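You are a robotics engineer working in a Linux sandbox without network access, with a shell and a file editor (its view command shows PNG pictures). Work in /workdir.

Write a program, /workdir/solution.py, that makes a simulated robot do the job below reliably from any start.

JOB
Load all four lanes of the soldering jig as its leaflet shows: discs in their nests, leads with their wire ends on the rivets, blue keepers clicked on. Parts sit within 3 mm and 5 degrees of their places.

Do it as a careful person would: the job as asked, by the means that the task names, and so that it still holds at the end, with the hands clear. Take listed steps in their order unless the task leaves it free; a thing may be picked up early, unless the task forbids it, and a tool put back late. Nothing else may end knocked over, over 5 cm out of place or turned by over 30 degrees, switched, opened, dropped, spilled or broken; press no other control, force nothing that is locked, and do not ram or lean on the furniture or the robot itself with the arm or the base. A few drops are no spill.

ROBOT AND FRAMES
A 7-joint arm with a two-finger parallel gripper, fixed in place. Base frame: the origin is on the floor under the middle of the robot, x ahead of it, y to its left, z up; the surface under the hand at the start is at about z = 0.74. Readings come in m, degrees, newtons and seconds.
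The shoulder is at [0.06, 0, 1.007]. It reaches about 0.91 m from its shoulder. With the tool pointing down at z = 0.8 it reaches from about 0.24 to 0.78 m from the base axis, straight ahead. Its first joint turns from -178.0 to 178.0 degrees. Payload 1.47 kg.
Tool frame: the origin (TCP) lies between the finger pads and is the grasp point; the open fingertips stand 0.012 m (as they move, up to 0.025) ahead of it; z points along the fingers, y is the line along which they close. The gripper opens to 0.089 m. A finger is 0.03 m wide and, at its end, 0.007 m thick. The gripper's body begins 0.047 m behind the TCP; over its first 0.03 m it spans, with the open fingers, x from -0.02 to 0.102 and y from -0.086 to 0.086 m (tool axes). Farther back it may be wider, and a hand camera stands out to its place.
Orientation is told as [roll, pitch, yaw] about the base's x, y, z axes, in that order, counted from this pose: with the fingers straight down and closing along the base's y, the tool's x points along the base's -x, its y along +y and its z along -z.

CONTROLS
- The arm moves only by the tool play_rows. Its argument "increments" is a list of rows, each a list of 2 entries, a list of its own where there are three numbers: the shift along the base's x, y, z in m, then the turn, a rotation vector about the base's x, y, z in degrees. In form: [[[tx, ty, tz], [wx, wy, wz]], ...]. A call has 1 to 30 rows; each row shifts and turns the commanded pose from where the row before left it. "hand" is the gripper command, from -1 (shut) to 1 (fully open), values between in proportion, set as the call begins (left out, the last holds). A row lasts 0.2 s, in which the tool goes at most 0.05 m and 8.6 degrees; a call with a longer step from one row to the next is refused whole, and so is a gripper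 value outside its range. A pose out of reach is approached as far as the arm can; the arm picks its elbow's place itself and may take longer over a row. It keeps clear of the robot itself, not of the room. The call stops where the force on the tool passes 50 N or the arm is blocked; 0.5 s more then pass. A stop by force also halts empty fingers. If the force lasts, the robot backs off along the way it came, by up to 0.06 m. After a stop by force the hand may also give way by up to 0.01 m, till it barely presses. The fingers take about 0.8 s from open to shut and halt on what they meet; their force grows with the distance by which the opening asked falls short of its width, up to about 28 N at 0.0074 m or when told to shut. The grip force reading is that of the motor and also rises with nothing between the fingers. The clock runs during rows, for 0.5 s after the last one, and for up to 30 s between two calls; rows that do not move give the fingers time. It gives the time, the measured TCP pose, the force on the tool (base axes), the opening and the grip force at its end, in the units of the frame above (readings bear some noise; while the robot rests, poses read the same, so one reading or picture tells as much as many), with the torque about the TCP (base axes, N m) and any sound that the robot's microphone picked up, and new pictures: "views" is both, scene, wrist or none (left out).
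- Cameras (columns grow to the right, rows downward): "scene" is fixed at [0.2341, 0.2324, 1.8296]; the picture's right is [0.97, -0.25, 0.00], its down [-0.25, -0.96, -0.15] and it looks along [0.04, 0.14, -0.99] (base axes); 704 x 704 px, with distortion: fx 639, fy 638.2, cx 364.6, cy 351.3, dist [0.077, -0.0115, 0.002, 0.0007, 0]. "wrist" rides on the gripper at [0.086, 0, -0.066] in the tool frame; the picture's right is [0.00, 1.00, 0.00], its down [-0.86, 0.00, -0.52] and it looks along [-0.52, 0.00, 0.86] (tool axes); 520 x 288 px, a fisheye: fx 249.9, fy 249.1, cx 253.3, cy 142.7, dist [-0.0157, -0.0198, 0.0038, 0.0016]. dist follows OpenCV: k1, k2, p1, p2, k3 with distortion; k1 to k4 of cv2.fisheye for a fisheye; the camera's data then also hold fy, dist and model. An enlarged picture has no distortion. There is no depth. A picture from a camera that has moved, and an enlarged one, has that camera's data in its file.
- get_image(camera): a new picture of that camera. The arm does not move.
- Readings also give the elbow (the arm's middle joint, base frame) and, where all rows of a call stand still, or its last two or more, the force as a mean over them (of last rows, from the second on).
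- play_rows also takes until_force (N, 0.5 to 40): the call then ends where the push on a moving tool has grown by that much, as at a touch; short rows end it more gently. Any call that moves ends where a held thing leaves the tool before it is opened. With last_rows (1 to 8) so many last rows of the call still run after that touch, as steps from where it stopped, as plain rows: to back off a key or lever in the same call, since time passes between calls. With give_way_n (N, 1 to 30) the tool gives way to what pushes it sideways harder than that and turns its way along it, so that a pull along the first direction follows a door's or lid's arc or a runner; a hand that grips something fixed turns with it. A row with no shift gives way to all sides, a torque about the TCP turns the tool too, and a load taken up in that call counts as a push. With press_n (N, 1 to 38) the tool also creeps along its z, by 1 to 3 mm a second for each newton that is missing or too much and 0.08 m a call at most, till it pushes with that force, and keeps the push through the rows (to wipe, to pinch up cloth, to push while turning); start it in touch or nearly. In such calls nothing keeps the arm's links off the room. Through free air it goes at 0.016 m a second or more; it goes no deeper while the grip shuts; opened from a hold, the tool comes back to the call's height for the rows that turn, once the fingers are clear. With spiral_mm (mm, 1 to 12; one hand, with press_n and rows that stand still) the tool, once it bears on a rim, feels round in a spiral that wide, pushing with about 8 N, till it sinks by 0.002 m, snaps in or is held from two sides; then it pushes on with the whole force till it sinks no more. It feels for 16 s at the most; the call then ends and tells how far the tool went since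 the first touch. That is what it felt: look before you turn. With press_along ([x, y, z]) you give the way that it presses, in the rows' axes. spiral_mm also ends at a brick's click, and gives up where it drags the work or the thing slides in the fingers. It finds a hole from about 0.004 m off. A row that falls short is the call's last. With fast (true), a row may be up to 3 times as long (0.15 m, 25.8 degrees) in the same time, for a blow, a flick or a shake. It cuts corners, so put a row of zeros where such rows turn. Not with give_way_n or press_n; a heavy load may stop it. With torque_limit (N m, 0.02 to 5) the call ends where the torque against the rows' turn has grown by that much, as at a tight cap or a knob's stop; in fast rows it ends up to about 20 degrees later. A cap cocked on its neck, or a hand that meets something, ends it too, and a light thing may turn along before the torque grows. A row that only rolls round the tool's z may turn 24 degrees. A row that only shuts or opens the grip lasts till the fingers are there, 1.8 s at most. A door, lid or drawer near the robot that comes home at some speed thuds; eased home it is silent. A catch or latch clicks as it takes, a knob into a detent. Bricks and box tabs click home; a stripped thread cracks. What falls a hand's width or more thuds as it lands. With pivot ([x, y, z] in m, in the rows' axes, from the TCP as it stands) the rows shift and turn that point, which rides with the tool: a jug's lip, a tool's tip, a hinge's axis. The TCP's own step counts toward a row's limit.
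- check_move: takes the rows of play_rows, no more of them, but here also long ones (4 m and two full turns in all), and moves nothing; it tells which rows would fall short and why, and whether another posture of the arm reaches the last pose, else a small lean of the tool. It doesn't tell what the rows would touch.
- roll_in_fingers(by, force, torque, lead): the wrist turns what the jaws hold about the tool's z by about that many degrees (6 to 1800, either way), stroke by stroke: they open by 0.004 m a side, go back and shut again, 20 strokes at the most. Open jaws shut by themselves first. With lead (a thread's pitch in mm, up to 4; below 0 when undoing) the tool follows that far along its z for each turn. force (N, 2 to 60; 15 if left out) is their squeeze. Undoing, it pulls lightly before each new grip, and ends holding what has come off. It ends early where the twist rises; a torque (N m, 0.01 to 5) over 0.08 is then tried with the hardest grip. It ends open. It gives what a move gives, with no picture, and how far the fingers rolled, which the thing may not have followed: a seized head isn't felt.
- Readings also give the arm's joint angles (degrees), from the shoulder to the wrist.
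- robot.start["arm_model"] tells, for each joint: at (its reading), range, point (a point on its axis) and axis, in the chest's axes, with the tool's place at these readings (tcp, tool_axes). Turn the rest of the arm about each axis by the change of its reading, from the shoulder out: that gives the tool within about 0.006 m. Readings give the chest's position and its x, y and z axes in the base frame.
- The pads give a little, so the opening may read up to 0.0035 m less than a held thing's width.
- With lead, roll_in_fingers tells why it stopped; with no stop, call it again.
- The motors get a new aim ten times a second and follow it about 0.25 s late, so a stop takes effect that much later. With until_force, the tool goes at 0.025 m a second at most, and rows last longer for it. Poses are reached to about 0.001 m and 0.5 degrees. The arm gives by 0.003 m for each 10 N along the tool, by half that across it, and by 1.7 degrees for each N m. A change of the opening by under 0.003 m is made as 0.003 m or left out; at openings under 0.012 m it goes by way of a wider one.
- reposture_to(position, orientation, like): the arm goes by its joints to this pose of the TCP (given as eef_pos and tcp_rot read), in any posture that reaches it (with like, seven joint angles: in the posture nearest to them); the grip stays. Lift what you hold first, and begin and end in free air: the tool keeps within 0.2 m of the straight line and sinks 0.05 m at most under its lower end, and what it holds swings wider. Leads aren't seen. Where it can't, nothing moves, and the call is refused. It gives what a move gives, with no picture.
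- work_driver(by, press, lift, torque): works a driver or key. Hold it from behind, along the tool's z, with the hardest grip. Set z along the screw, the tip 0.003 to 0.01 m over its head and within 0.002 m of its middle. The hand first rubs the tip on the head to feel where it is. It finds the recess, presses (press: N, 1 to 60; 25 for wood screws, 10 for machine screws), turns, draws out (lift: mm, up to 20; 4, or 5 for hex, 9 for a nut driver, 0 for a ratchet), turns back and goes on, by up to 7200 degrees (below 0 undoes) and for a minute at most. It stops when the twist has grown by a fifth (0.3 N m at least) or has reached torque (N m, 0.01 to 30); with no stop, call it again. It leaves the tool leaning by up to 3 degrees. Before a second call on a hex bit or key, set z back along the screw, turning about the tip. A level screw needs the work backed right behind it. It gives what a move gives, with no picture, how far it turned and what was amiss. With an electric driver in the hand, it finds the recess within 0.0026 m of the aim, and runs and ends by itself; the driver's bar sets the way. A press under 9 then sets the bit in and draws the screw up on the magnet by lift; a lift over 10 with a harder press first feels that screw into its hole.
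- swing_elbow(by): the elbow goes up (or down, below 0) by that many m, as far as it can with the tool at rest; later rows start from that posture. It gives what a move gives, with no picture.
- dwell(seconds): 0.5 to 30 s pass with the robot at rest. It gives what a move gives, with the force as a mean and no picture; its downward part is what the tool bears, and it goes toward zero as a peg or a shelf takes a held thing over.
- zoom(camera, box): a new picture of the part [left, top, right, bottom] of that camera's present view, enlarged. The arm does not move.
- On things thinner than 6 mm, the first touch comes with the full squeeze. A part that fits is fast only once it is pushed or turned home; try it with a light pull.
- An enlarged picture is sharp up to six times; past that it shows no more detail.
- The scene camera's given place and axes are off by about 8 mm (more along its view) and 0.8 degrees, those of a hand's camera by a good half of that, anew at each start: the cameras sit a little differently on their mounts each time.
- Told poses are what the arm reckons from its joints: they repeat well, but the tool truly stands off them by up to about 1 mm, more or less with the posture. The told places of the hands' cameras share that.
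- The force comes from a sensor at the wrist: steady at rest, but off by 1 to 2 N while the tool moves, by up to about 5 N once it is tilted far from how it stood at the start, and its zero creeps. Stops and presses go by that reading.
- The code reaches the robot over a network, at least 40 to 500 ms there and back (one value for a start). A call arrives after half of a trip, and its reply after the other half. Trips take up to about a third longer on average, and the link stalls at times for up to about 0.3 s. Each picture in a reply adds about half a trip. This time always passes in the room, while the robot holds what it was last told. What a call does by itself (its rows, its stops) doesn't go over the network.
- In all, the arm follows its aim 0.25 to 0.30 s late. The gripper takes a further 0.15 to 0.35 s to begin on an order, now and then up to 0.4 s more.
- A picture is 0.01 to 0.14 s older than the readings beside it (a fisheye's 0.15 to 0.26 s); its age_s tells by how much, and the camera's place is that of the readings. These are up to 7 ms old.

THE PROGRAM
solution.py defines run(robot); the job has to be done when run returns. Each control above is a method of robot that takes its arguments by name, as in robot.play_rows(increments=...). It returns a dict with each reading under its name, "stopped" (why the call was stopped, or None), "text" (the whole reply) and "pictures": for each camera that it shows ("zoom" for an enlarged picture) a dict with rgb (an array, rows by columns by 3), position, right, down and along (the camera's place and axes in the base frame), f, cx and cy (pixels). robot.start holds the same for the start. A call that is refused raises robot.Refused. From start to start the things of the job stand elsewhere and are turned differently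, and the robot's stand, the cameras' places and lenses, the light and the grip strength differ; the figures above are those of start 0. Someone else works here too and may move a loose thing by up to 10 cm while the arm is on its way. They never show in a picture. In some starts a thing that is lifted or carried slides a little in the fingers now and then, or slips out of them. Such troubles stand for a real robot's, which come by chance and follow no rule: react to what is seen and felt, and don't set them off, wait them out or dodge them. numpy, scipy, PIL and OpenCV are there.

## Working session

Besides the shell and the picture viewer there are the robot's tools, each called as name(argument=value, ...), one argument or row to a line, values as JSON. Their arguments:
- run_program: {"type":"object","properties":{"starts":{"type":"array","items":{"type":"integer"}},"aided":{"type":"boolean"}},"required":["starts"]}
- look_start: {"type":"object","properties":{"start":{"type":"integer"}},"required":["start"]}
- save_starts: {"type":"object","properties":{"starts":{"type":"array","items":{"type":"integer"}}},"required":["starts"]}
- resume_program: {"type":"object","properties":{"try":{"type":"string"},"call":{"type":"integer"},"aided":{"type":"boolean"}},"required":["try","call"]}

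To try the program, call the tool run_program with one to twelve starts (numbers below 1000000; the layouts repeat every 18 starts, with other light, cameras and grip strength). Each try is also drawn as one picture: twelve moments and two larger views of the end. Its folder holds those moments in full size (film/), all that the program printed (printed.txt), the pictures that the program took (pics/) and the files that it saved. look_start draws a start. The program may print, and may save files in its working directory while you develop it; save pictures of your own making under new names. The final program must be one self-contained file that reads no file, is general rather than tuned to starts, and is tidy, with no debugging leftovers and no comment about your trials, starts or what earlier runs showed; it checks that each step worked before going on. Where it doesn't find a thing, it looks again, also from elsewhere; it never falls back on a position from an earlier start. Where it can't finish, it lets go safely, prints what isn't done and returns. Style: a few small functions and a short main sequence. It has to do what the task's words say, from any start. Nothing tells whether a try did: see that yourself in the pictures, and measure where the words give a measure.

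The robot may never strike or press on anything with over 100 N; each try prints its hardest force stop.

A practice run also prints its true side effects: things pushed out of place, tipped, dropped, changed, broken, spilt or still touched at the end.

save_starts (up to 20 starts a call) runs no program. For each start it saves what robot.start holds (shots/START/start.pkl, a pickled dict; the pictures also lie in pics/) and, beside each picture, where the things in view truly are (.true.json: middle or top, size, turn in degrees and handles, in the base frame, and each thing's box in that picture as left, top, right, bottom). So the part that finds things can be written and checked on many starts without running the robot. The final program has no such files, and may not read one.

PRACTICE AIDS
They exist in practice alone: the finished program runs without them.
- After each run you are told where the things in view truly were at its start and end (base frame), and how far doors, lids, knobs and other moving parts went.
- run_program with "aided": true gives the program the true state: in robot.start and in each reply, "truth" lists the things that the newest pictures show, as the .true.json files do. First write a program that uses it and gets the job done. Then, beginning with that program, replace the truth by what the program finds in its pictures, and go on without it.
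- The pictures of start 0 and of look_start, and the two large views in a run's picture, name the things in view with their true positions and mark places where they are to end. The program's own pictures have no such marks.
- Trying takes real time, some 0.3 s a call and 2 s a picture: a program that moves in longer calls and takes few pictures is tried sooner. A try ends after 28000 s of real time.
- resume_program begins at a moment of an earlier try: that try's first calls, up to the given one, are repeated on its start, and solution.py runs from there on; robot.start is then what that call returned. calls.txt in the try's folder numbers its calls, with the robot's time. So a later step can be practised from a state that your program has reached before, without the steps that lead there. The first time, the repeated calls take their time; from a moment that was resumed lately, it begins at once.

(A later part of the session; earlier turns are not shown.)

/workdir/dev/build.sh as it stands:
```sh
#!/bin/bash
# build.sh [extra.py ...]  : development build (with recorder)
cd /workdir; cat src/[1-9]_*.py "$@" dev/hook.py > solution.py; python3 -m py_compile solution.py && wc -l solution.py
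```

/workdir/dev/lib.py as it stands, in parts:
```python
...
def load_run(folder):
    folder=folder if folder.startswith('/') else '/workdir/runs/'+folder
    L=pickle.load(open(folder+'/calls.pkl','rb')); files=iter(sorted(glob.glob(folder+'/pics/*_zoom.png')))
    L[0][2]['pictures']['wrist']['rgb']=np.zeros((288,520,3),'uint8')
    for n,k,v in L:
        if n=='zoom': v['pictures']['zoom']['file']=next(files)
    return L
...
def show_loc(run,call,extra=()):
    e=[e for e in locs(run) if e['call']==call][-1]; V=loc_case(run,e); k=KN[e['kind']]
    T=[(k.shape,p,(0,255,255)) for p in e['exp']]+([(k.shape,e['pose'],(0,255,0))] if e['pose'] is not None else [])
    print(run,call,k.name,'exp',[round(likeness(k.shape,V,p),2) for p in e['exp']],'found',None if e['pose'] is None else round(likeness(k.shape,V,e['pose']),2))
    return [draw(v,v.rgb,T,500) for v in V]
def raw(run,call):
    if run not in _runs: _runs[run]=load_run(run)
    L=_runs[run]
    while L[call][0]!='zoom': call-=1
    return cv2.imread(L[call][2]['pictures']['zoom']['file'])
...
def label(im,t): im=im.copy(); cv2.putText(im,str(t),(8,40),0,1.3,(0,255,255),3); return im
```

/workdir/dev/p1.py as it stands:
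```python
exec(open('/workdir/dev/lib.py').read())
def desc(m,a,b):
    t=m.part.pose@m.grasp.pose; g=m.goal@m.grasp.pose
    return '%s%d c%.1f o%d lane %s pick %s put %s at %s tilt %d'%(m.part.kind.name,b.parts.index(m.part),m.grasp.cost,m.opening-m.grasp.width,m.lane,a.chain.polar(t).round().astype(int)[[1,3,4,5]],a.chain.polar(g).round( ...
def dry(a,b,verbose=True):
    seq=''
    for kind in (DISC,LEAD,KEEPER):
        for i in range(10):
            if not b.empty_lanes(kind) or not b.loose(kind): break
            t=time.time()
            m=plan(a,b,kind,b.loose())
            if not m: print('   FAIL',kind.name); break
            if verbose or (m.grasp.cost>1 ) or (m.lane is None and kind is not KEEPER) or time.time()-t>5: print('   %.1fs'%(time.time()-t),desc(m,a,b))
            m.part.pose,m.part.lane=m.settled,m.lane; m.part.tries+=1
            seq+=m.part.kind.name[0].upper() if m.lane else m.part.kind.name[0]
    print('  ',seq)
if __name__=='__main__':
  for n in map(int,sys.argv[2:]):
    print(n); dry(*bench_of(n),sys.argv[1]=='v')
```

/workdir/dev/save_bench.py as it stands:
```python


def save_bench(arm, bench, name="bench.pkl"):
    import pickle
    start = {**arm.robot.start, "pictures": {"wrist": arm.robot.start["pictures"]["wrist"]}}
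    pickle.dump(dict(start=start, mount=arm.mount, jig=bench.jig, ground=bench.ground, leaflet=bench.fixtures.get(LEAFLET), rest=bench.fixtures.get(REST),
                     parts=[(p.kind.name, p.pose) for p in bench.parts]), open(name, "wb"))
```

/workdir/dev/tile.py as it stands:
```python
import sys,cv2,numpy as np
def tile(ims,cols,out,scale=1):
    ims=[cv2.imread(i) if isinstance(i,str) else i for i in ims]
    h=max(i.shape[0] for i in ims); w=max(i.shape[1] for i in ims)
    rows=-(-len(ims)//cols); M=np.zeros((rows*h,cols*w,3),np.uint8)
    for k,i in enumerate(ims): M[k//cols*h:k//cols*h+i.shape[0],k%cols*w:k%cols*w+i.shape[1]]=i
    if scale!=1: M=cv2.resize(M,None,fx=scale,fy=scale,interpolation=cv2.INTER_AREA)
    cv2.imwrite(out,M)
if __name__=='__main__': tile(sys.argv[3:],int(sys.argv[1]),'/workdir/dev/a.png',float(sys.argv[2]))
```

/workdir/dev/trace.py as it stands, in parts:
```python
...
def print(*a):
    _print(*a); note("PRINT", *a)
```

```bash
cd /workdir; export OMP_NUM_THREADS=1 OPENBLAS_NUM_THREADS=1; (time python3 dev/p1.py q 0 1 2 3 4 5 6 7 8 > /tmp/a.txt) 2>&1 | grep real & (python3 dev/p1.py q 9 10 11 12 13 14 15 16 17 > /tmp/b.txt); wait; cat /tmp/a.txt /tmp/b.txt
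```

```text
real	1m1.519s
0
   1.2s keeper5 c5.1 o14 lane None pick [ 730    4  -14 -165] put [535   0 -47   0] at [ -40 -162] tilt 0
   DDDDLLLLkKkKkKkK
1
   0.7s disc11 c2.6 o14 lane None pick [782 -10 -23 155] put [ 522    9  -23 -159] at [-106 -218] tilt 0
   0.8s keeper4 c3.6 o14 lane None pick [705   1 -60   1] put [566   0   8   0] at [-116 -245] tilt 0
   DDDdDLLLLkKkKkKkK
2
   1.2s lead2 c1.5 o14 lane None pick [551  -6   3   4] put [612   0  -1  19] at [ 113 -203] tilt 1
   0.5s lead3 c2.5 o14 lane None pick [675  -1   0 151] put [472   0   1   0] at [ -66 -174] tilt 1
   0.8s keeper5 c3.0 o13 lane None pick [ 273    0    0 -168] put [525   0   0  10] at [ -30 -166] tilt 89
   DDDDLLlLlLkKkkKkKkK
3
   0.5s lead3 c2.5 o14 lane None pick [560  -4  -1 174] put [497   0   1   0] at [ 74 281] tilt 1
   1.6s keeper6 c1.2 o14 lane None pick [410   0   0 -16] put [507   0   0 -21] at [  48 -173] tilt 89
   DDDDLLLlLkKkKkkKkK
4
   0.1s disc9 c1.2 o14 lane 26 pick [262   8  26 -17] put [561  -2 -27 177] at [85 26] tilt 0
   0.1s lead2 c1.2 o14 lane 78 pick [485   8  -3 -29] put [397   0   0 -12] at [-185   78] tilt 0
   DDDDLLLLkKkKkKkK
5
   0.3s disc9 c4.8 o14 lane None pick [ 663   26  -15 -119] put [548   0 -30 180] at [ 134 -297] tilt 0
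   3.1s lead2 c3.5 o4 lane None pick [511  -3  -3  57] put [627  -8 -12  63] at [ 150 -135] tilt 1
   1.7s lead0 c2.8 o14 lane None pick [731   2  -9 -75] put [425   9  -4 -21] at [-105 -179] tilt 1
   2.1s lead3 c5.4 o14 lane None pick [795 -15 -23 -68] put [400   5 -27 -25] at [-128 -189] tilt 1
   0.8s keeper5 c3.3 o14 lane None pick [ 499  -11   10 -131] put [528   5 -14  20] at [  84 -161] tilt 89
   DDDdDlLLlLlLkKkkKkKkK
6
   0.4s disc10 c2.2 o14 lane None pick [737  27 -10  90] put [560  -2 -29  17] at [ -65 -193] tilt 0
   0.5s lead2 c4.5 o14 lane None pick [593 -10   0 170] put [588  11  -9 -45] at [-160  392] tilt 1
   0.9s keeper5 c3.0 o14 lane None pick [ 730    5  -14 -162] put [ 541    5  -14 -160] at [ -63 -166] tilt 89
   DDDdDLLLlLkKkkKkKkK
7
   0.2s disc9 c1.2 o14 lane 78 pick [442  -4  27   9] put [510  -2 -27 176] at [84 78] tilt 0
   0.5s disc8 c1.3 o14 lane None pick [672   1   1 149] put [596   0  -1   0] at [ 112 -188] tilt 0
   0.3s keeper7 c5.1 o14 lane None pick [386  -2 -15 172] put [510   0 -47   0] at [  27 -240] tilt 0
   DDDdDLLLLkKkKkKkK
8
   1.0s disc9 c2.6 o14 lane None pick [ 756    4  -25 -170] put [ 522    9  -23 -159] at [-106 -217] tilt 0
   0.4s disc11 c1.3 o14 lane None pick [ 648    0    1 -150] put [571   0  -1   0] at [ -91 -161] tilt 0
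   0.5s lead3 c5.6 o14 lane None pick [721 -20  -4 -30] put [479  -7 -18  24] at [-195 -176] tilt 1
   DDdDdDLLLlLkKkKkKkK
9
   0.9s lead3 c0.1 o14 lane None pick [545   8   0  12] put [531  -1   1  42] at [-153 -257] tilt 1
   0.8s disc9 c2.2 o14 lane None pick [711 -27 -10 -90] put [585   2 -29 -17] at [ -42 -254] tilt 0
   1.5s keeper4 c4.8 o14 lane None pick [473   0   0  93] put [535   0 -62   0] at [ -48 -191] tilt 0
   DDDldDLLLLkKkKkKkK
10
   0.2s disc10 c1.9 o14 lane -78 pick [ 434    6  -13 -156] put [ 569    2  -14 -173] at [ 85 -78] tilt 0
   0.1s lead3 c1.1 o14 lane 78 pick [449  -1  -4 156] put [338   0   0 -14] at [-185   78] tilt 0
   1.3s keeper7 c1.2 o14 lane None pick [385   0   0   1] put [507   0   0 -21] at [  11 -249] tilt 89
   DDDDLLLLKkKkKkkK
11
   0.1s disc10 c1.3 o14 lane -26 pick [664   1   1 148] put [640   0  -1  -6] at [ 85 -26] tilt 0
   DDDDLLLLkKkKkKkK
12
   0.6s lead3 c2.0 o14 lane None pick [428  -8  -2   8] put [520   1  -1  20] at [  42 -271] tilt 1
   1.4s keeper5 c1.2 o14 lane None pick [ 621    0    0 -166] put [532   0   0  21] at [ 89 182] tilt 89
   DDDDLLLlLkKkkKkKkK
13
   0.1s disc11 c1.2 o14 lane -26 pick [480  -3  27   7] put [ 564    4  -27 -172] at [ 84 -26] tilt 0
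   0.8s keeper4 c4.5 o13 lane None pick [ 647    0    0 -122] put [556   0   0 -10] at [  30 -198] tilt 89
   DDDDLLLLkkKkKkKkK
14
   0.5s disc11 c1.9 o14 lane None pick [745  -7 -10 145] put [576   0  12   0] at [   1 -189] tilt 0
   DDDdDLLLLkKkKkKkK
15
   0.1s disc9 c1.3 o14 lane 26 pick [685   0   1 168] put [690   0  -1   7] at [85 25] tilt 0
   1.6s keeper5 c3.9 o14 lane None pick [773  12 -28  23] put [ 555    0  -32 -180] at [-115 -235] tilt 0
   1.3s keeper6 c4.2 o14 lane None pick [765   6 -45   7] put [ 531    6  -16 -159] at [-104 -172] tilt 0
   1.0s keeper7 c3.0 o13 lane None pick [748  -8 -13 -32] put [544   3 -15  10] at [-122 -204] tilt 89
   DDDDLLLLkKkKkKkkK
16
   0.6s disc8 c3.0 o14 lane None pick [729  21 -27  74] put [555  -2 -34  33] at [   2 -190] tilt 0
   0.2s lead3 c2.0 o4 lane 78 pick [530   2  -3 150] put [520   0   0 -14] at [-185   77] tilt 0
   DDDdDLLLLkKkKkKkK
17
   0.2s lead0 c1.6 o14 lane -78 pick [731 -12  -7 -54] put [530  -1 -15  -2] at [-185  -78] tilt 0
   DDDDLLLLKkKkKkK
```

View /workdir/start0/pics/000_scene.png

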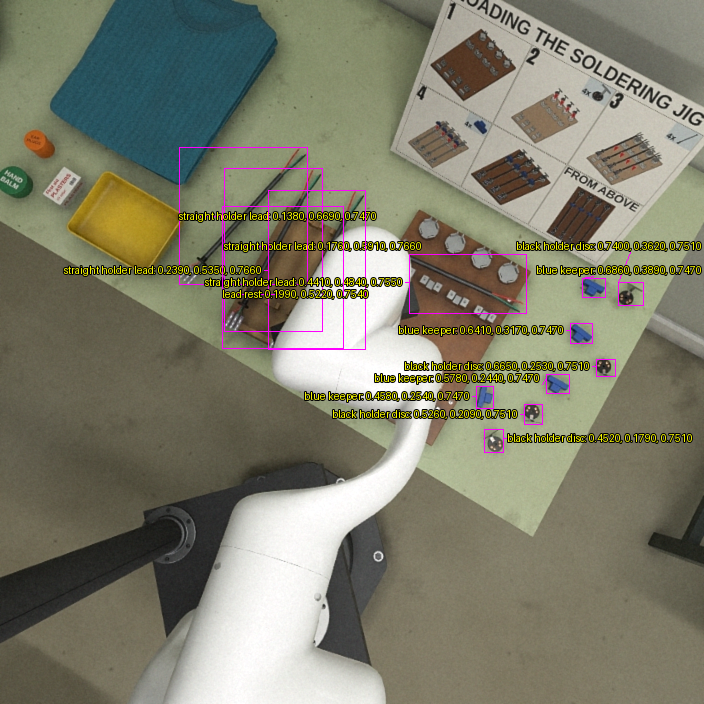

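```bash
cd /workdir; dev/build.sh dev/save_bench.py dev/trace.py; cp -r src dev/src_020; cat dev/log.sh dev/ctx.sh
```

```text
1530 solution.py
#!/bin/bash
# log.sh run from to [grep -v pattern]
awk -v a=$2 -v b=$3 '$1>=a && $1<=b' /workdir/runs/$1/log.txt | grep -Ev "${4:- jig | hold }" | sed 's/\. / /g; s/\.\]/]/g; s/-0 /0 /g; s/  */ /g; s/\[ /[/g; s/ \]/]/g; s/stopped in row/row/; s/: the force on the tool / F /; s/play_rows//; s/ None$//; s/PRINT Trying again://; s/.until_force.: /uf/' | cut -c1-135
#!/bin/bash
# ctx.sh run pattern before [exclude]
grep -Ev "${4:- jig | hold | stock }" /workdir/runs/$1/log.txt | grep -B$3 -E "$2" | sed 's/\. / /g; s/\.\]/]/g; s/-0 /0 /g; s/  */ /g; s/\[ /[/g; s/ \]/]/g; s/stopped in row/row/; s/: the force on the tool / F /; s/play_rows//; s/ None$//; s/PRINT Setback:/!!/; s/.until_force.: /uf/' | cut -c1-140
```

run_program(
  starts=[54,55,59,61,62,63,67,69],
)

```text
start 54: the program ran to its end; ended at 797 s after 392 calls; force stops 0; side effects: none; picture: runs/020_start54/film.png
truly, at the start (base frame, m): black holder disc middle [0.526, 0.209, 0.751], turned 67.0 degrees; straight holder lead middle [0.176, 0.591, 0.766], turned -42.0 degrees; black holder disc middle [0.74, 0.362, 0.751], turned -137.0 degrees; straight holder lead middle [0.138, 0.669, 0.747], turned -54.0 degrees; black holder disc middle [0.665, 0.253, 0.751], turned 74.0 degrees; straight holder lead middle [0.239, 0.535, 0.766], turned -42.0 degrees; black holder disc middle [0.452, 0.179, 0.751], turned -72.0 degrees; straight holder lead middle [0.441, 0.484, 0.755], turned -130.0 degrees; blue keeper middle [0.686, 0.389, 0.747], turned -43.0 degrees; blue keeper middle [0.578, 0.244, 0.747], turned -45.0 degrees;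 blue keeper middle [0.458, 0.254, 0.747], turned 61.0 degrees; blue keeper middle [0.641, 0.317, 0.747], turned -54.0 degrees
truly, at the end (base frame, m): black holder disc middle [0.481, 0.525, 0.773], turned -135.0 degrees; straight holder lead middle [0.403, 0.374, 0.77], turned -45.0 degrees; black holder disc middle [0.517, 0.487, 0.773], turned -135.0 degrees; straight holder lead middle [0.342, 0.52, 0.747], turned 134.0 degrees; black holder disc middle [0.443, 0.561, 0.773], turned -135.0 degrees; straight holder lead middle [0.366, 0.41, 0.77], turned -45.0 degrees; black holder disc middle [0.554, 0.451, 0.773], turned -135.0 degrees; straight holder lead middle [0.44, 0.338, 0.77], turned -45.0 degrees; blue keeper middle [0.686, 0.389, 0.747], turned -43.0 degrees; blue keeper middle [0.578, 0.244, 0.747], turned -45.0 degrees; blue keeper middle [0.458, 0.254, 0.747], turned 61.0 degrees; blue keeper middle [0.641, 0.317, 0.747], turned -54.0 degrees; lead rest middle [0.198, 0.524, 0.754], turned -42.0 degrees; leaflet middle [0.632, 0.64, 0.873], turned -46.0 degrees
Setback: the lead slipped out of the fingers.
Setback: the fingers did not shut squarely on the lead.
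Setback: the fingers did not shut squarely on the lead.
Setback: the lead is not where it seemed to be.
Setback: the lead cannot be taken.
Setback: the lead cannot be taken.
Setback: the lead cannot be taken.
Setback: the lead cannot be taken.
Not loaded: 1 lead(s), 4 keeper(s).
sim 797 cpu 169 calls 393 pics 102

start 55: the program ran to its end; ended at 1037 s after 520 calls; force stops 0; side effects: none; picture: runs/020_start55/film.png
truly, at the start (base frame, m): black holder disc middle [0.49, 0.246, 0.751], turned 169.0 degrees; straight holder lead middle [0.212, 0.632, 0.766], turned -45.0 degrees; black holder disc middle [0.769, 0.386, 0.751], turned 5.0 degrees; straight holder lead middle [0.242, 0.603, 0.766], turned -45.0 degrees; black holder disc middle [0.622, 0.42, 0.751], turned -54.0 degrees; straight holder lead middle [0.199, 0.697, 0.747], turned -44.0 degrees; black holder disc middle [0.56, 0.166, 0.751], turned 179.0 degrees; straight holder lead middle [0.378, 0.57, 0.756], turned 125.0 degrees; blue keeper middle [0.695, 0.321, 0.747], turned -63.0 degrees; blue keeper middle [0.519, 0.197, 0.747], turned 49.0 degrees; blue keeper middle [0.649, 0.286, 0.747], turned 176.0 degrees; blue keeper middle [0.551, 0.307, 0.747], turned 145.0 degrees; lead rest middle [0.232, 0.563, 0.754], turned -45.0 degrees
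truly, at the end (base frame, m): black holder disc middle [0.516, 0.56, 0.773], turned -135.0 degrees; straight holder lead middle [0.44, 0.41, 0.77], turned -45.0 degrees; black holder disc middle [0.59, 0.487, 0.773], turned -135.0 degrees; straight holder lead middle [0.476, 0.372, 0.77], turned -45.0 degrees; black holder disc middle [0.553, 0.523, 0.773], turned -135.0 degrees; straight holder lead middle [0.403, 0.446, 0.77], turned -45.0 degrees; black holder disc middle [0.48, 0.597, 0.773], turned -135.0 degrees; straight holder lead middle [0.365, 0.482, 0.77], turned -45.0 degrees; blue keeper middle [0.527, 0.424, 0.785], turned -45.0 degrees; blue keeper middle [0.49, 0.46, 0.785], turned 135.0 degrees; blue keeper middle [0.453, 0.497, 0.785], turned 135.0 degrees; blue keeper middle [0.416, 0.534, 0.785], turned 135.0 degrees
Setback: the arm was stopped (stopped in row 4: the held thing left the tool; the commanded pose is now the measured one).
All four lanes are loaded.
sim 1036 cpu 236 calls 521 pics 97

start 59: the program ran to its end; ended at 1387 s after 614 calls; force stops 0; side effects: none; picture: runs/020_start59/film.png
truly, at the start (base frame, m): black holder disc middle [0.237, 0.203, 0.751], turned -162.0 degrees; straight holder lead middle [0.471, 0.704, 0.755], turned -92.0 degrees; black holder disc middle [0.394, 0.13, 0.751], turned -147.0 degrees; straight holder lead middle [0.463, 0.625, 0.766], turned -105.0 degrees; black holder disc middle [0.427, 0.067, 0.751], turned 96.0 degrees; straight holder lead middle [0.452, 0.584, 0.766], turned -105.0 degrees; black holder disc middle [0.718, 0.104, 0.751], turned -109.0 degrees; straight holder lead middle [0.437, 0.386, 0.757], turned 8.0 degrees; blue keeper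 middle [0.61, 0.133, 0.747], turned -63.0 degrees; blue keeper middle [0.51, 0.224, 0.747], turned 165.0 degrees; blue keeper middle [0.49, 0.136, 0.747], turned -55.0 degrees; blue keeper middle [0.324, 0.119, 0.747], turned -120.0 degrees
truly, at the end (base frame, m): black holder disc middle [0.56, 0.33, 0.773], turned -180.0 degrees; straight holder lead middle [0.399, 0.382, 0.77], turned -90.0 degrees; black holder disc middle [0.56, 0.382, 0.773], turned 180.0 degrees; straight holder lead middle [0.4, 0.33, 0.77], turned -90.0 degrees; black holder disc middle [0.559, 0.433, 0.773], turned 180.0 degrees; straight holder lead middle [0.4, 0.278, 0.77], turned -90.0 degrees; black holder disc middle [0.56, 0.278, 0.773], turned 180.0 degrees; straight holder lead middle [0.399, 0.433, 0.77], turned -90.0 degrees; blue keeper middle [0.472, 0.277, 0.785], turned -90.0 degrees; blue keeper middle [0.472, 0.329, 0.785], turned 90.0 degrees; blue keeper middle [0.472, 0.433, 0.785], turned 90.0 degrees; blue keeper middle [0.472, 0.381, 0.785], turned 90.0 degrees
Setback: the lead does not sit in its place.
Setback: the keeper slipped out of the fingers.
All four lanes are loaded.
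sim 1385 cpu 326 calls 615 pics 114

start 61: the program ran to its end; ended at 1137 s after 600 calls; force stops 0; side effects: none; picture: runs/020_start61/film.png
truly, at the start (base frame, m): black holder disc middle [0.564, -0.187, 0.751], turned -140.0 degrees; straight holder lead middle [0.378, 0.248, 0.766], turned -89.0 degrees; black holder disc middle [0.687, -0.281, 0.751], turned -55.0 degrees; straight holder lead middle [0.379, 0.206, 0.766], turned -89.0 degrees; black holder disc middle [0.379, -0.318, 0.751], turned -35.0 degrees; straight holder lead middle [0.38, 0.164, 0.766], turned -89.0 degrees; black holder disc middle [0.455, -0.287, 0.751], turned -143.0 degrees; straight holder lead middle [0.371, 0.0, 0.757], turned -23.0 degrees; blue keeper middle [0.462, -0.215, 0.747], turned 158.0 degrees; blue keeper middle [0.243, -0.239, 0.747], turned 69.0 degrees; blue keeper middle [0.53, -0.256, 0.747], turned 111.0 degrees; blue keeper middle [0.373, -0.235, 0.747], turned -135.0 degrees; lead rest middle [0.344, 0.184, 0.754], turned -89.0 degrees; leaflet middle [0.746, 0.041, 0.873], turned -89.0 degrees
truly, at the end (base frame, m): black holder disc middle [0.56, -0.071, 0.773], turned -180.0 degrees; straight holder lead middle [0.4, -0.123, 0.77], turned -90.0 degrees; black holder disc middle [0.56, -0.123, 0.773], turned 180.0 degrees; straight holder lead middle [0.4, -0.019, 0.77], turned -90.0 degrees; black holder disc middle [0.559, 0.033, 0.773], turned -180.0 degrees; straight holder lead middle [0.399, -0.071, 0.77], turned -90.0 degrees; black holder disc middle [0.561, -0.018, 0.773], turned 177.0 degrees; straight holder lead middle [0.4, 0.033, 0.77], turned -90.0 degrees; blue keeper middle [0.472, -0.071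, 0.785], turned 90.0 degrees; blue keeper middle [0.472, -0.019, 0.785], turned 90.0 degrees; blue keeper middle [0.472, 0.033, 0.785], turned 90.0 degrees; blue keeper middle [0.373, -0.235, 0.747], turned -135.0 degrees; lead rest middle [0.344, 0.184, 0.754], turned -89.0 degrees; leaflet middle [0.746, 0.041, 0.873], turned -89.0 degrees
Setback: the lead slipped out of the fingers.
Setback: there is no free way for the arm.
Setback: there is no free way for the arm.
Setback: there is no free way for the arm.
Setback: there is no free way for the arm.
Setback: there is no free way for the arm.
Setback: there is no free way for the arm.
Setback: there is no free way for the arm.
Not loaded: 1 keeper(s).
sim 1137 cpu 329 calls 601 pics 130

start 62: the program ran to its end; ended at 1020 s after 497 calls; force stops 0; side effects: none; picture: runs/020_start62/film.png
truly, at the start (base frame, m): black holder disc middle [0.717, 0.306, 0.751], turned -153.0 degrees; straight holder lead middle [0.252, 0.763, 0.747], turned -43.0 degrees; black holder disc middle [0.598, 0.388, 0.751], turned 64.0 degrees; straight holder lead middle [0.275, 0.674, 0.766], turned -39.0 degrees; black holder disc middle [0.519, 0.289, 0.751], turned 172.0 degrees; straight holder lead middle [0.308, 0.647, 0.766], turned -39.0 degrees; black holder disc middle [0.732, 0.4, 0.751], turned 40.0 degrees; straight holder lead middle [0.34, 0.621, 0.766], turned -39.0 degrees; blue keeper middle [0.634, 0.234, 0.747], turned 4.0 degrees; blue keeper middle [0.513, 0.166, 0.747], turned 167.0 degrees; blue keeper middle [0.629, 0.339, 0.747], turned 37.0 degrees; blue keeper middle [0.577, 0.188, 0.747], turned -94.0 degrees
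truly, at the end (base frame, m): black holder disc middle [0.479, 0.596, 0.773], turned -135.0 degrees; straight holder lead middle [0.366, 0.483, 0.77], turned -45.0 degrees; black holder disc middle [0.553, 0.523, 0.773], turned -135.0 degrees; straight holder lead middle [0.476, 0.372, 0.77], turned -45.0 degrees; black holder disc middle [0.516, 0.56, 0.773], turned -136.0 degrees; straight holder lead middle [0.439, 0.409, 0.77], turned -45.0 degrees; black holder disc middle [0.59, 0.486, 0.773], turned -135.0 degrees; straight holder lead middle [0.402, 0.446, 0.77], turned -45.0 degrees; blue keeper middle [0.527, 0.424, 0.785], turned 135.0 degrees; blue keeper middle [0.49, 0.46, 0.785], turned 135.0 degrees; blue keeper middle [0.416, 0.534, 0.785], turned 135.0 degrees; blue keeper middle [0.453, 0.497, 0.785], turned 135.0 degrees
All four lanes are loaded.
sim 1019 cpu 242 calls 498 pics 93

start 63: the program ran to its end; ended at 963 s after 524 calls; force stops 0; side effects: none; picture: runs/020_start63/film.png
truly, at the start (base frame, m): black holder disc middle [0.588, 0.231, 0.751], turned -67.0 degrees; straight holder lead middle [0.395, 0.471, 0.765], turned -23.0 degrees; black holder disc middle [0.574, 0.296, 0.751], turned -128.0 degrees; straight holder lead middle [0.145, 0.657, 0.747], turned 138.0 degrees; black holder disc middle [0.673, 0.37, 0.751], turned 117.0 degrees; straight holder lead middle [0.227, 0.531, 0.766], turned -40.0 degrees; black holder disc middle [0.626, 0.341, 0.751], turned 62.0 degrees; straight holder lead middle [0.259, 0.504, 0.766], turned -40.0 degrees; blue keeper middle [0.455, 0.261, 0.747], turned -143.0 degrees; blue keeper middle [0.679, 0.293, 0.747], turned 11.0 degrees; blue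 keeper middle [0.44, 0.156, 0.747], turned -180.0 degrees; blue keeper middle [0.484, 0.215, 0.747], turned -30.0 degrees; lead rest middle [0.189, 0.518, 0.754], turned -40.0 degrees
truly, at the end (base frame, m): black holder disc middle [0.517, 0.487, 0.773], turned -135.0 degrees; straight holder lead middle [0.33, 0.448, 0.77], turned -45.0 degrees; black holder disc middle [0.554, 0.45, 0.773], turned -135.0 degrees; straight holder lead middle [0.441, 0.337, 0.77], turned -45.0 degrees; black holder disc middle [0.444, 0.561, 0.773], turned -135.0 degrees; straight holder lead middle [0.367, 0.411, 0.77], turned -45.0 degrees; black holder disc middle [0.481, 0.524, 0.773], turned -135.0 degrees; straight holder lead middle [0.404, 0.374, 0.77], turned -45.0 degrees; blue keeper middle [0.381, 0.499, 0.785], turned 135.0 degrees; blue keeper middle [0.418, 0.462, 0.785], turned 135.0 degrees; blue keeper middle [0.455, 0.425, 0.785], turned 135.0 degrees; blue keeper middle [0.491, 0.388, 0.785], turned 135.0 degrees
Setback: the lead does not sit in its place.
All four lanes are loaded.
sim 963 cpu 259 calls 525 pics 99

start 67: the program ran to its end; ended at 1345 s after 636 calls; force stops 0; side effects: none; picture: runs/020_start67/film.png
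truly, at the start (base frame, m): black holder disc middle [0.617, -0.179, 0.751], turned -53.0 degrees; straight holder lead middle [0.457, 0.258, 0.766], turned -90.0 degrees; black holder disc middle [0.612, -0.243, 0.751], turned -137.0 degrees; straight holder lead middle [0.436, 0.317, 0.747], turned 90.0 degrees; black holder disc middle [0.499, -0.21, 0.751], turned -20.0 degrees; straight holder lead middle [0.456, 0.174, 0.766], turned -90.0 degrees; black holder disc middle [0.525, -0.267, 0.751], turned -108.0 degrees; straight holder lead middle [0.435, -0.012, 0.755], turned 156.0 degrees; blue keeper middle [0.306, -0.254, 0.747], turned 163.0 degrees; blue keeper middle [0.305, -0.333, 0.747], turned 153.0 degrees; blue keeper middle [0.372, -0.287, 0.747], turned -15.0 degrees; blue keeper middle [0.628, -0.31, 0.747], turned -150.0 degrees; leaflet middle [0.783, -0.104, 0.873], turned -94.0 degrees
truly, at the end (base frame, m): black holder disc middle [0.61, -0.123, 0.773], turned -180.0 degrees; straight holder lead middle [0.45, -0.019, 0.77], turned -90.0 degrees; black holder disc middle [0.611, 0.033, 0.773], turned -179.0 degrees; straight holder lead middle [0.45, 0.033, 0.77], turned -90.0 degrees; black holder disc middle [0.61, -0.071, 0.773], turned 180.0 degrees; straight holder lead middle [0.45, -0.071, 0.77], turned -90.0 degrees; black holder disc middle [0.611, -0.019, 0.773], turned -180.0 degrees; straight holder lead middle [0.449, -0.123, 0.77], turned -90.0 degrees; blue keeper middle [0.306, -0.254, 0.747], turned 163.0 degrees; blue keeper middle [0.522, -0.071, 0.785], turned 90.0 degrees; blue keeper middle [0.522, -0.019, 0.785], turned 90.0 degrees; blue keeper middle [0.522, 0.033, 0.785], turned 90.0 degrees; lead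 rest middle [0.421, 0.196, 0.754], turned -90.0 degrees
Setback: the keeper is not where it seemed to be.
Setback: no loose keeper was found.
Setback: no loose keeper was found.
Setback: no loose keeper was found.
Setback: no loose keeper was found.
Setback: no loose keeper was found.
Setback: no loose keeper was found.
Setback: no loose keeper was found.
Not loaded: 1 keeper(s).
sim 1344 cpu 620 calls 637 pics 180

start 69: the program ran to its end; ended at 1045 s after 500 calls; force stops 0; side effects: none; picture: runs/020_start69/film.png
truly, at the start (base frame, m): black holder disc middle [0.721, 0.238, 0.751], turned 10.0 degrees; straight holder lead middle [0.294, 0.506, 0.766], turned -44.0 degrees; black holder disc middle [0.514, 0.064, 0.751], turned -45.0 degrees; straight holder lead middle [0.237, 0.552, 0.747], turned 142.0 degrees; black holder disc middle [0.621, 0.153, 0.751], turned -16.0 degrees; straight holder lead middle [0.355, 0.448, 0.766], turned -44.0 degrees; black holder disc middle [0.591, 0.054, 0.751], turned 119.0 degrees; straight holder lead middle [0.444, 0.433, 0.753], turned 150.0 degrees; blue keeper middle [0.752, 0.332, 0.747], turned -58.0 degrees; blue keeper middle [0.791, 0.253, 0.747], turned -49.0 degrees; blue keeper middle [0.701, 0.155, 0.747], turned -97.0 degrees; blue keeper middle [0.794, 0.166, 0.747], turned 161.0 degrees; lead rest middle [0.315, 0.437, 0.754], turned -44.0 degrees; leaflet middle [0.755, 0.555, 0.873], turned -45.0 degrees
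truly, at the end (base frame, m): black holder disc middle [0.587, 0.418, 0.773], turned -135.0 degrees; straight holder lead middle [0.547, 0.231, 0.77], turned -45.0 degrees; black holder disc middle [0.659, 0.344, 0.773], turned -137.0 degrees; straight holder lead middle [0.51, 0.267, 0.77], turned -45.0 degrees; black holder disc middle [0.624, 0.381, 0.773], turned -135.0 degrees; straight holder lead middle [0.474, 0.304, 0.77], turned -45.0 degrees; black holder disc middle [0.55, 0.455, 0.773], turned -136.0 degrees; straight holder lead middle [0.437, 0.342, 0.77], turned -45.0 degrees; blue keeper middle [0.561, 0.319, 0.785], turned 135.0 degrees; blue keeper middle [0.487, 0.392, 0.785], turned 135.0 degrees; blue keeper middle [0.524, 0.356, 0.785], turned 135.0 degrees; blue keeper middle [0.598, 0.282, 0.785], turned 135.0 degrees
Setback: the lead does not sit in its place.
All four lanes are loaded.
sim 1044 cpu 255 calls 501 pics 97
```

```bash
cd /workdir; dev/log.sh 020_start54 440 800 " jig | hold | stock | steady| lower" | head -60; echo ======; dev/log.sh 020_start61 900 1200 " jig | hold | stock | steady| lower" | head -40; echo =====; grep -E "SURVEY|PRINT|stock" runs/020_start67/log.txt | cut -c1-150 | head -50
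```

```text
 448.4 examine #226 lead [-1.2 0.6 -1.4] [0 0.1 0] tilt 0 like 0.73
 448.4 MOVE lead c0.1 o14 lane 26 t0>0 pick [533 0 0 -25] put [480 0 0 -9] from [-188 197 25] to [-185 26]
 461.1 picked w 9.2 [0.4 0 0] [0.1 -0.1 -0.1]
 468.7 call 236  {uf3} row 5 F [0.3428, 0.3878, 0.8021] [0.2, -0.7, 0.3]
 474.4 call 239  {uf3} row 8 F [0.3429, 0.3866, 0.7909] [0.5, -0.7, 1.8]
 485.8 examine #248 lead [-0.7 -0.2 0.7] [0 0.2 0.1] tilt 0 like 0.63
 485.8 seat [-0.8 0.3 0.5] [0.1 0.2 0.1]
 497.9 examine #254 lead [0.9 -4.7 11.9] [-26.7 6.7 4] tilt 153 like 0.42
 497.9 MOVE lead c3.8 o14 lane None t153>178 pick [574 -1 -2 -19] put [515 0 -2 20] from [-124 121 11] to [-176 -193]
 511.1 PRINT Setback: the fingers did not shut squarely on the lead.
 523.7 SURVEY #270 LLLkkkkDDDDl
 543.0 examine #277 lead [4.9 -8.8 10] [-3.6 9.7 -2.5] tilt 175 like 0.44
 543.0 MOVE lead c3.4 o14 lane None t175>178 pick [580 8 -5 -14] put [615 4 -8 -40] from [-120 125 14] to [-199 347]
 559.6 PRINT Setback: the fingers did not shut squarely on the lead.
 574.3 SURVEY #294 LLLkkkkDDDDl
 594.5 examine #300 lead [-5.7 0.5 12.7] [90.1 4.9 -2.2] tilt 89 like 0.32
 594.5 PRINT Setback: the lead is not where it seemed to be.
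 627.9 examine #316 lead [0 -5.4 13.7] [0 4.4 1.8] tilt 178 like 0.72
 627.9 SURVEY #316 LLLkkkkDDDDl
 643.2 examine #323 lead [-6.1 0.6 10.7] [0 1.2 -0.2] tilt 179 like 0.42
 643.2 NO PLAN lead 1
 643.2 PRINT Setback: the lead cannot be taken.
 679.2 examine #339 lead [0.2 -6.1 15.3] [0 4.7 1.9] tilt 178 like 0.72
 679.2 SURVEY #339 LLLkkkkDDDDl
 691.1 examine #345 lead [-5.8 0.5 10.2] [103.1 0.5 -0.9] tilt 76 like 0.45
 691.1 NO PLAN lead 1
 691.1 PRINT Setback: the lead cannot be taken.
 727.2 examine #361 lead [0.1 -6 15.2] [0 4.7 1.9] tilt 178 like 0.72
 727.2 SURVEY #361 LLLkkkkDDDDl
 740.8 examine #368 lead [-6.5 0.4 11.2] [0 1.4 -0.1] tilt 179 like 0.42
 740.8 NO PLAN lead 1
 740.8 PRINT Setback: the lead cannot be taken.
 778.7 examine #384 lead [0.4 -5.8 14.4] [0.1 4.5 1.8] tilt 178 like 0.71
 778.7 SURVEY #384 LLLkkkkDDDDl
 791.6 examine #391 lead [-4.8 0.6 10.7] [-1.3 0.9 -0.2] tilt 178 like 0.42
 791.6 NO PLAN lead 1
 791.6 PRINT Setback: the lead cannot be taken.
 797.2 PRINT Not loaded: 1 lead(s), 4 keeper(s).
 797.2 PRINT sim 797 cpu 169 calls 393 pics 102
======
 904.9 examine #513 keeper [0 -0.2 -0.4] [-0.2 0 0] tilt 89 like 0.67
 904.9 MOVE keeper c5.1 o14 lane None t89>0 pick [385 -2 -15 171] put [510 0 -47 0] from [-90 -197 6] to [43 -217]
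 921.5 PRINT Setback: there is no free way for the arm.
 934.3 SURVEY #524 LLLKKKkDDDDL
 934.3 MOVE keeper c5.1 o14 lane None t89>0 pick [385 -2 -15 171] put [510 0 -47 0] from [-90 -197 6] to [43 -217]
 952.1 examine #530 keeper [0 0.1 0.1] [0 0 -0] tilt 90 like 0.64
 952.1 MOVE keeper c5.1 o14 lane None t90>0 pick [385 -2 -15 171] put [510 0 -47 0] from [-90 -196 6] to [13 -263]
 968.8 PRINT Setback: there is no free way for the arm.
 981.6 SURVEY #541 LLLKKKkDDDDL
 981.6 MOVE keeper c5.1 o14 lane None t90>0 pick [385 -2 -15 171] put [510 0 -47 0] from [-90 -196 6] to [-2 -285]
1000.1 examine #547 keeper [0 0.1 -0.2] [0.1 0 0] tilt 89 like 0.68
1000.1 MOVE keeper c5.1 o14 lane None t89>0 pick [385 -2 -15 171] put [510 0 -47 0] from [-90 -197 6] to [29 -240]
1003.1 PRINT Setback: there is no free way for the arm.
1015.6 SURVEY #558 LLLKKKkDDDDL
1015.6 MOVE keeper c5.1 o14 lane None t89>0 pick [385 -2 -15 171] put [510 0 -47 0] from [-90 -197 6] to [-2 -285]
1031.7 examine #564 keeper [0 -0.2 0.1] [-0.2 0 0] tilt 90 like 0.69
1031.7 MOVE keeper c5.1 o14 lane None t90>0 pick [385 -2 -15 171] put [535 0 -47 0] from [-90 -197 6] to [34 -278]
1035.2 PRINT Setback: there is no free way for the arm.
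1047.8 SURVEY #575 LLLKKKkDDDDL
1047.8 MOVE keeper c5.1 o14 lane None t90>0 pick [385 -2 -15 171] put [508 0 -53 0] from [-90 -197 6] to [-2 -285]
1063.9 examine #581 keeper [0 0.1 0.1] [0.3 0 0] tilt 89 like 0.67
1063.9 MOVE keeper c5.1 o14 lane None t89>0 pick [385 -2 -15 171] put [508 0 -53 0] from [-90 -196 6] to [-2 -285]
1085.9 PRINT Setback: there is no free way for the arm.
1099.0 SURVEY #592 LLLKKKkDDDDL
1099.0 MOVE keeper c5.1 o14 lane None t89>0 pick [385 -2 -15 171] put [510 0 -47 0] from [-90 -196 6] to [29 -240]
1115.6 examine #598 keeper [0 0 0] [0 0 -0] tilt 89 like 0.67
1115.6 MOVE keeper c5.1 o14 lane None t89>0 pick [385 -2 -15 171] put [510 0 -47 0] from [-90 -196 6] to [-2 -285]
1135.8 PRINT Setback: there is no free way for the arm.
1137.1 PRINT Not loaded: 1 keeper(s).
1137.1 PRINT sim 1137 cpu 329 calls 601 pics 130
=====
  32.0  stock []
  32.0  stock ['l0.54', 'l0.55', 'l0.54', 'l0.49', 'k0.41', 'd0.70', 'd0.68', 'd0.64', 'd0.64']
  56.4 SURVEY #35 llllkddddk
 245.8  stock ['l0.54', 'l0.53', 'l0.55', 'l0.49', 'k0.41', 'd0.73', 'd0.76', 'd0.75', 'd0.73', 'k0.42']
 245.8  stock ['l0.54', 'l0.53', 'l0.55', 'l0.49', 'k0.41', 'k0.42']
 311.3 SURVEY #172 llllkDDDDkkk
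 425.3 PRINT Setback: the keeper is not where it seemed to be.
 449.1  stock ['l0.52', 'l0.47', 'l0.53', 'l0.47', 'k0.42', 'd0.74', 'd0.71', 'd0.68', 'd0.67', 'k0.42']
 449.1  stock ['l0.53', 'k0.42', 'k0.42']
 472.1 SURVEY #275 LLlLkDDDDkk
 542.3  stock ['l0.51', 'l0.46', 'l0.47', 'l0.47', 'k0.41', 'd0.68', 'd0.71', 'd0.69', 'd0.68', 'k0.42']
 542.3  stock ['k0.41', 'k0.42']
 567.2  stock ['l0.48', 'l0.48', 'l0.52', 'l0.51', 'k0.43', 'd0.66', 'd0.70', 'd0.68', 'd0.67', 'k0.40', 'k0.37']
 567.2  stock ['k0.43', 'k0.40', 'k0.37']
 580.0  stock ['l0.50', 'l0.49', 'l0.50', 'l0.54', 'k0.42', 'd0.67', 'd0.65', 'd0.70', 'd0.67', 'k0.40', 'k0.37']
 580.0  stock ['k0.42', 'k0.40', 'k0.37']
 594.4  stock ['l0.49', 'l0.45', 'l0.48', 'l0.50', 'k0.42', 'd0.66', 'd0.65', 'd0.70', 'd0.69', 'k0.44', 'k0.39']
 594.4  stock ['k0.42', 'k0.44', 'k0.39']
 611.0  stock ['l0.51', 'l0.47', 'l0.54', 'l0.53', 'k0.41', 'd0.67', 'd0.70', 'd0.70', 'd0.70', 'k0.46', 'k0.38']
 611.0  stock ['k0.41', 'k0.46', 'k0.38']
 611.0 SURVEY #331 LLLLkDDDDkk
 915.4 PRINT Setback: no loose keeper was found.
 925.4  stock ['l0.52', 'l0.46', 'l0.48', 'l0.49', 'k0.66', 'd0.66', 'd0.72', 'd0.70', 'd0.67', 'k0.68', 'k0.67']
 925.4  stock []
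 936.0  stock ['l0.47', 'l0.48', 'l0.52', 'l0.52', 'k0.70', 'd0.66', 'd0.71', 'd0.70', 'd0.66', 'k0.72', 'k0.67']
 936.0  stock []
 948.3  stock ['l0.50', 'l0.49', 'l0.49', 'l0.54', 'k0.69', 'd0.69', 'd0.66', 'd0.71', 'd0.68', 'k0.70', 'k0.67']
 948.3  stock []
 963.7  stock ['l0.48', 'l0.45', 'l0.46', 'l0.51', 'k0.71', 'd0.68', 'd0.66', 'd0.71', 'd0.70', 'k0.71', 'k0.71']
 963.7  stock []
 979.0  stock ['l0.50', 'l0.46', 'l0.52', 'l0.52', 'k0.63', 'd0.69', 'd0.68', 'd0.73', 'd0.70', 'k0.67', 'k0.69']
 979.0  stock []
 979.0 SURVEY #505 LLLLKDDDDKK
 979.0 PRINT Setback: no loose keeper was found.
 996.3  stock ['l0.52', 'l0.46', 'l0.47', 'l0.50', 'k0.66', 'd0.69', 'd0.72', 'd0.69', 'd0.68', 'k0.66', 'k0.68']
 996.3  stock []
1008.5  stock ['l0.46', 'l0.48', 'l0.52', 'l0.53', 'k0.69', 'd0.67', 'd0.70', 'd0.69', 'd0.67', 'k0.69', 'k0.68']
1008.5  stock []
1021.1  stock ['l0.49', 'l0.50', 'l0.50', 'l0.54', 'k0.68', 'd0.68', 'd0.67', 'd0.71', 'd0.68', 'k0.68', 'k0.67']
1021.1  stock []
1037.0  stock ['l0.48', 'l0.46', 'l0.47', 'l0.50', 'k0.70', 'd0.67', 'd0.67', 'd0.70', 'd0.70', 'k0.71', 'k0.72']
1037.0  stock []
1050.9  stock ['l0.51', 'l0.49', 'l0.54', 'l0.52', 'k0.64', 'd0.68', 'd0.69', 'd0.71', 'd0.69', 'k0.68', 'k0.69']
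1050.9  stock []
1050.9 SURVEY #531 LLLLKDDDDKK
1050.9 PRINT Setback: no loose keeper was found.
1071.3  stock ['l0.51', 'l0.45', 'l0.47', 'l0.48', 'k0.66', 'd0.67', 'd0.70', 'd0.70', 'd0.67', 'k0.67', 'k0.67']
1071.3  stock []
1082.7  stock ['l0.47', 'l0.48', 'l0.52', 'l0.52', 'k0.69', 'd0.65', 'd0.70', 'd0.69', 'd0.67', 'k0.69', 'k0.67']
1082.7  stock []
```

```bash
cd /workdir; for r in 59 63 69; do echo == $r; dev/ctx.sh 020_start$r "does not sit" 12 " jig | stock "; done
```

```text
== 59
 418.6 MOVE lead c2.5 o14 lane None t0>1 pick [729 -27 -7 -75] put [631 24 -12 63] from [-116 298 26] to [151 -135]
 431.8 picked w 9.3 [-0.3 0 0.3] [0 0 0.2]
 449.5 call 225  {uf3} row 8 F [0.6231, 0.2856, 0.7738] [-0.5, 0.0, -0.4]
 462.2 examine #234 lead [0.4 -1.5 0] [0 0 0.6] tilt 1 like 0.69
 462.2 MOVE lead c0.1 o14 lane 26 t1>0 pick [639 -1 1 62] put [488 0 0 -51] from [152 -135 10] to [-185 25]
 473.1 picked w 9.3 [-0.2 0 -0.3] [0.1 0.1 -0.1]
 479.1 steady [0 -1.5 0] [0 0 0.2] 0.54 slid [-0.4 -1.8 0] [0 0.4 0.3] 0.53
 479.1 hold #242 [0 -1.5 0] [0 0 0.2] w 9.3
 484.1 call 244  {uf3} row 8 F [0.3658, 0.3811, 0.7892] [0.3, 0.2, 0.0]
 484.1 lower 0.0 0.0 [0.1 -0.3 -0.4]
 497.2 examine #253 lead [-0.6 -0.3 -0.4] [4.5 -0.3 0.1] tilt 4 like 0.68
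 497.2 seat [-0.6 -0.1 0.4] [4.4 -0.3 0]
 497.2 !! the lead does not sit in its place.
== 63
 309.7 lower 0.0 0.0 [1 -0.2 -0.6]
 320.6 examine #201 lead [-0.8 -0.2 -0.1] [0 -0.2 -0.1] tilt 0 like 0.62
 320.6 seat [-0.1 -0.4 0.3] [0 -0.2 0]
 330.3 examine #207 lead [0.4 0.7 -0.2] [6.2 0 -0.1] tilt 6 like 0.68
 330.3 MOVE lead c0.1 o14 lane -26 t6>0 pick [510 6 -2 -20] put [475 0 0 -2] from [-193 159 26] to [-185 -25]
 341.3 picked w 9.1 [-0.2 0 -0.9] [-0.2 0.2 -0.1]
 344.8 steady [0 -1.4 0] [0 0 0.3] 0.44 slid [-0.7 -1.2 -1.2] [0 -0.5 0.2] 0.48
 344.8 hold #215 [0 -1.4 0] [0 0 0.3] w 9.1
 348.9 call 217  {uf3} row 8 F [0.3806, 0.3508, 0.7909] [0.1, 0.1, 0.4]
 348.9 lower 0.0 0.0 [0.3 -0.1 0.6]
 357.7 examine #226 lead [1.1 0.4 2.1] [0 -0.1 -0.2] tilt 0 like 0.57
 357.7 seat [1.3 0 2.2] [0 -0.1 -0.2]
 357.7 !! the lead does not sit in its place.
== 69
 359.8 lower 0.0 0.0 [0.4 0.1 -0.1]
 369.8 examine #213 lead [-0.4 -1.6 0.2] [0 -0.1 0.1] tilt 0 like 0.69
 369.8 seat [0.2 -0.7 0.3] [0.1 -0.1 0.1]
 380.2 examine #219 lead [0.4 -0.4 -0.6] [0 -0.3 -0.2] tilt 1 like 0.63
 380.2 MOVE lead c0.7 o14 lane 78 t1>0 pick [641 0 2 -170] put [445 0 0 3] from [107 166 9] to [-185 77]
 393.0 picked w 9.1 [0.1 0 -0.3] [0 0 -0]
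 401.4 steady [0 1.2 0] [0 0 -0.6] 0.51 slid [-1.7 1.2 -0.6] [0 1.2 -0.6] 0.50
 401.4 hold #228 [0 1.2 0] [0 0 -0.6] w 9.1
 405.9 call 230  {uf3} row 8 F [0.392, 0.2958, 0.7912] [-0.3, -0.2, 0.6]
 405.9 lower 0.0 0.0 [0.3 0 0.8]
 416.1 examine #239 lead [3.1 -1.5 0.6] [0 -0.1 0.2] tilt 0 like 0.56
 416.1 seat [4 -0.5 0.4] [0 -0.1 0.2]
 416.1 !! the lead does not sit in its place.
```

```bash
cd /workdir; export OMP_NUM_THREADS=1 OPENBLAS_NUM_THREADS=1; cat > dev/s1.py <<'E'
exec(open('/workdir/dev/lib.py').read())
ims=[]
for c in (254,316,323): ims+=show_loc('020_start54',c)
tile(ims,3,'/workdir/dev/a.png',0.8)
ims=[raw('020_start67',c) for c in (496,497,500,501)]
L=load_run('020_start67'); idx=[i for i in range(470,506) if L[i][0]=='zoom']; print(idx)
tile([label(raw('020_start67',c),c) for c in idx[-12:]],4,'/workdir/dev/b.png',0.6)
E
python3 dev/s1.py
```

```text
020_start54 254 lead exp [np.float32(0.17)] found 0.42
020_start54 316 lead exp [np.float32(0.36)] found 0.72
020_start54 323 lead exp [np.float32(0.31)] found 0.42
[470, 473, 484, 485, 488, 489, 492, 493, 496, 497, 500, 501, 504, 505]
```

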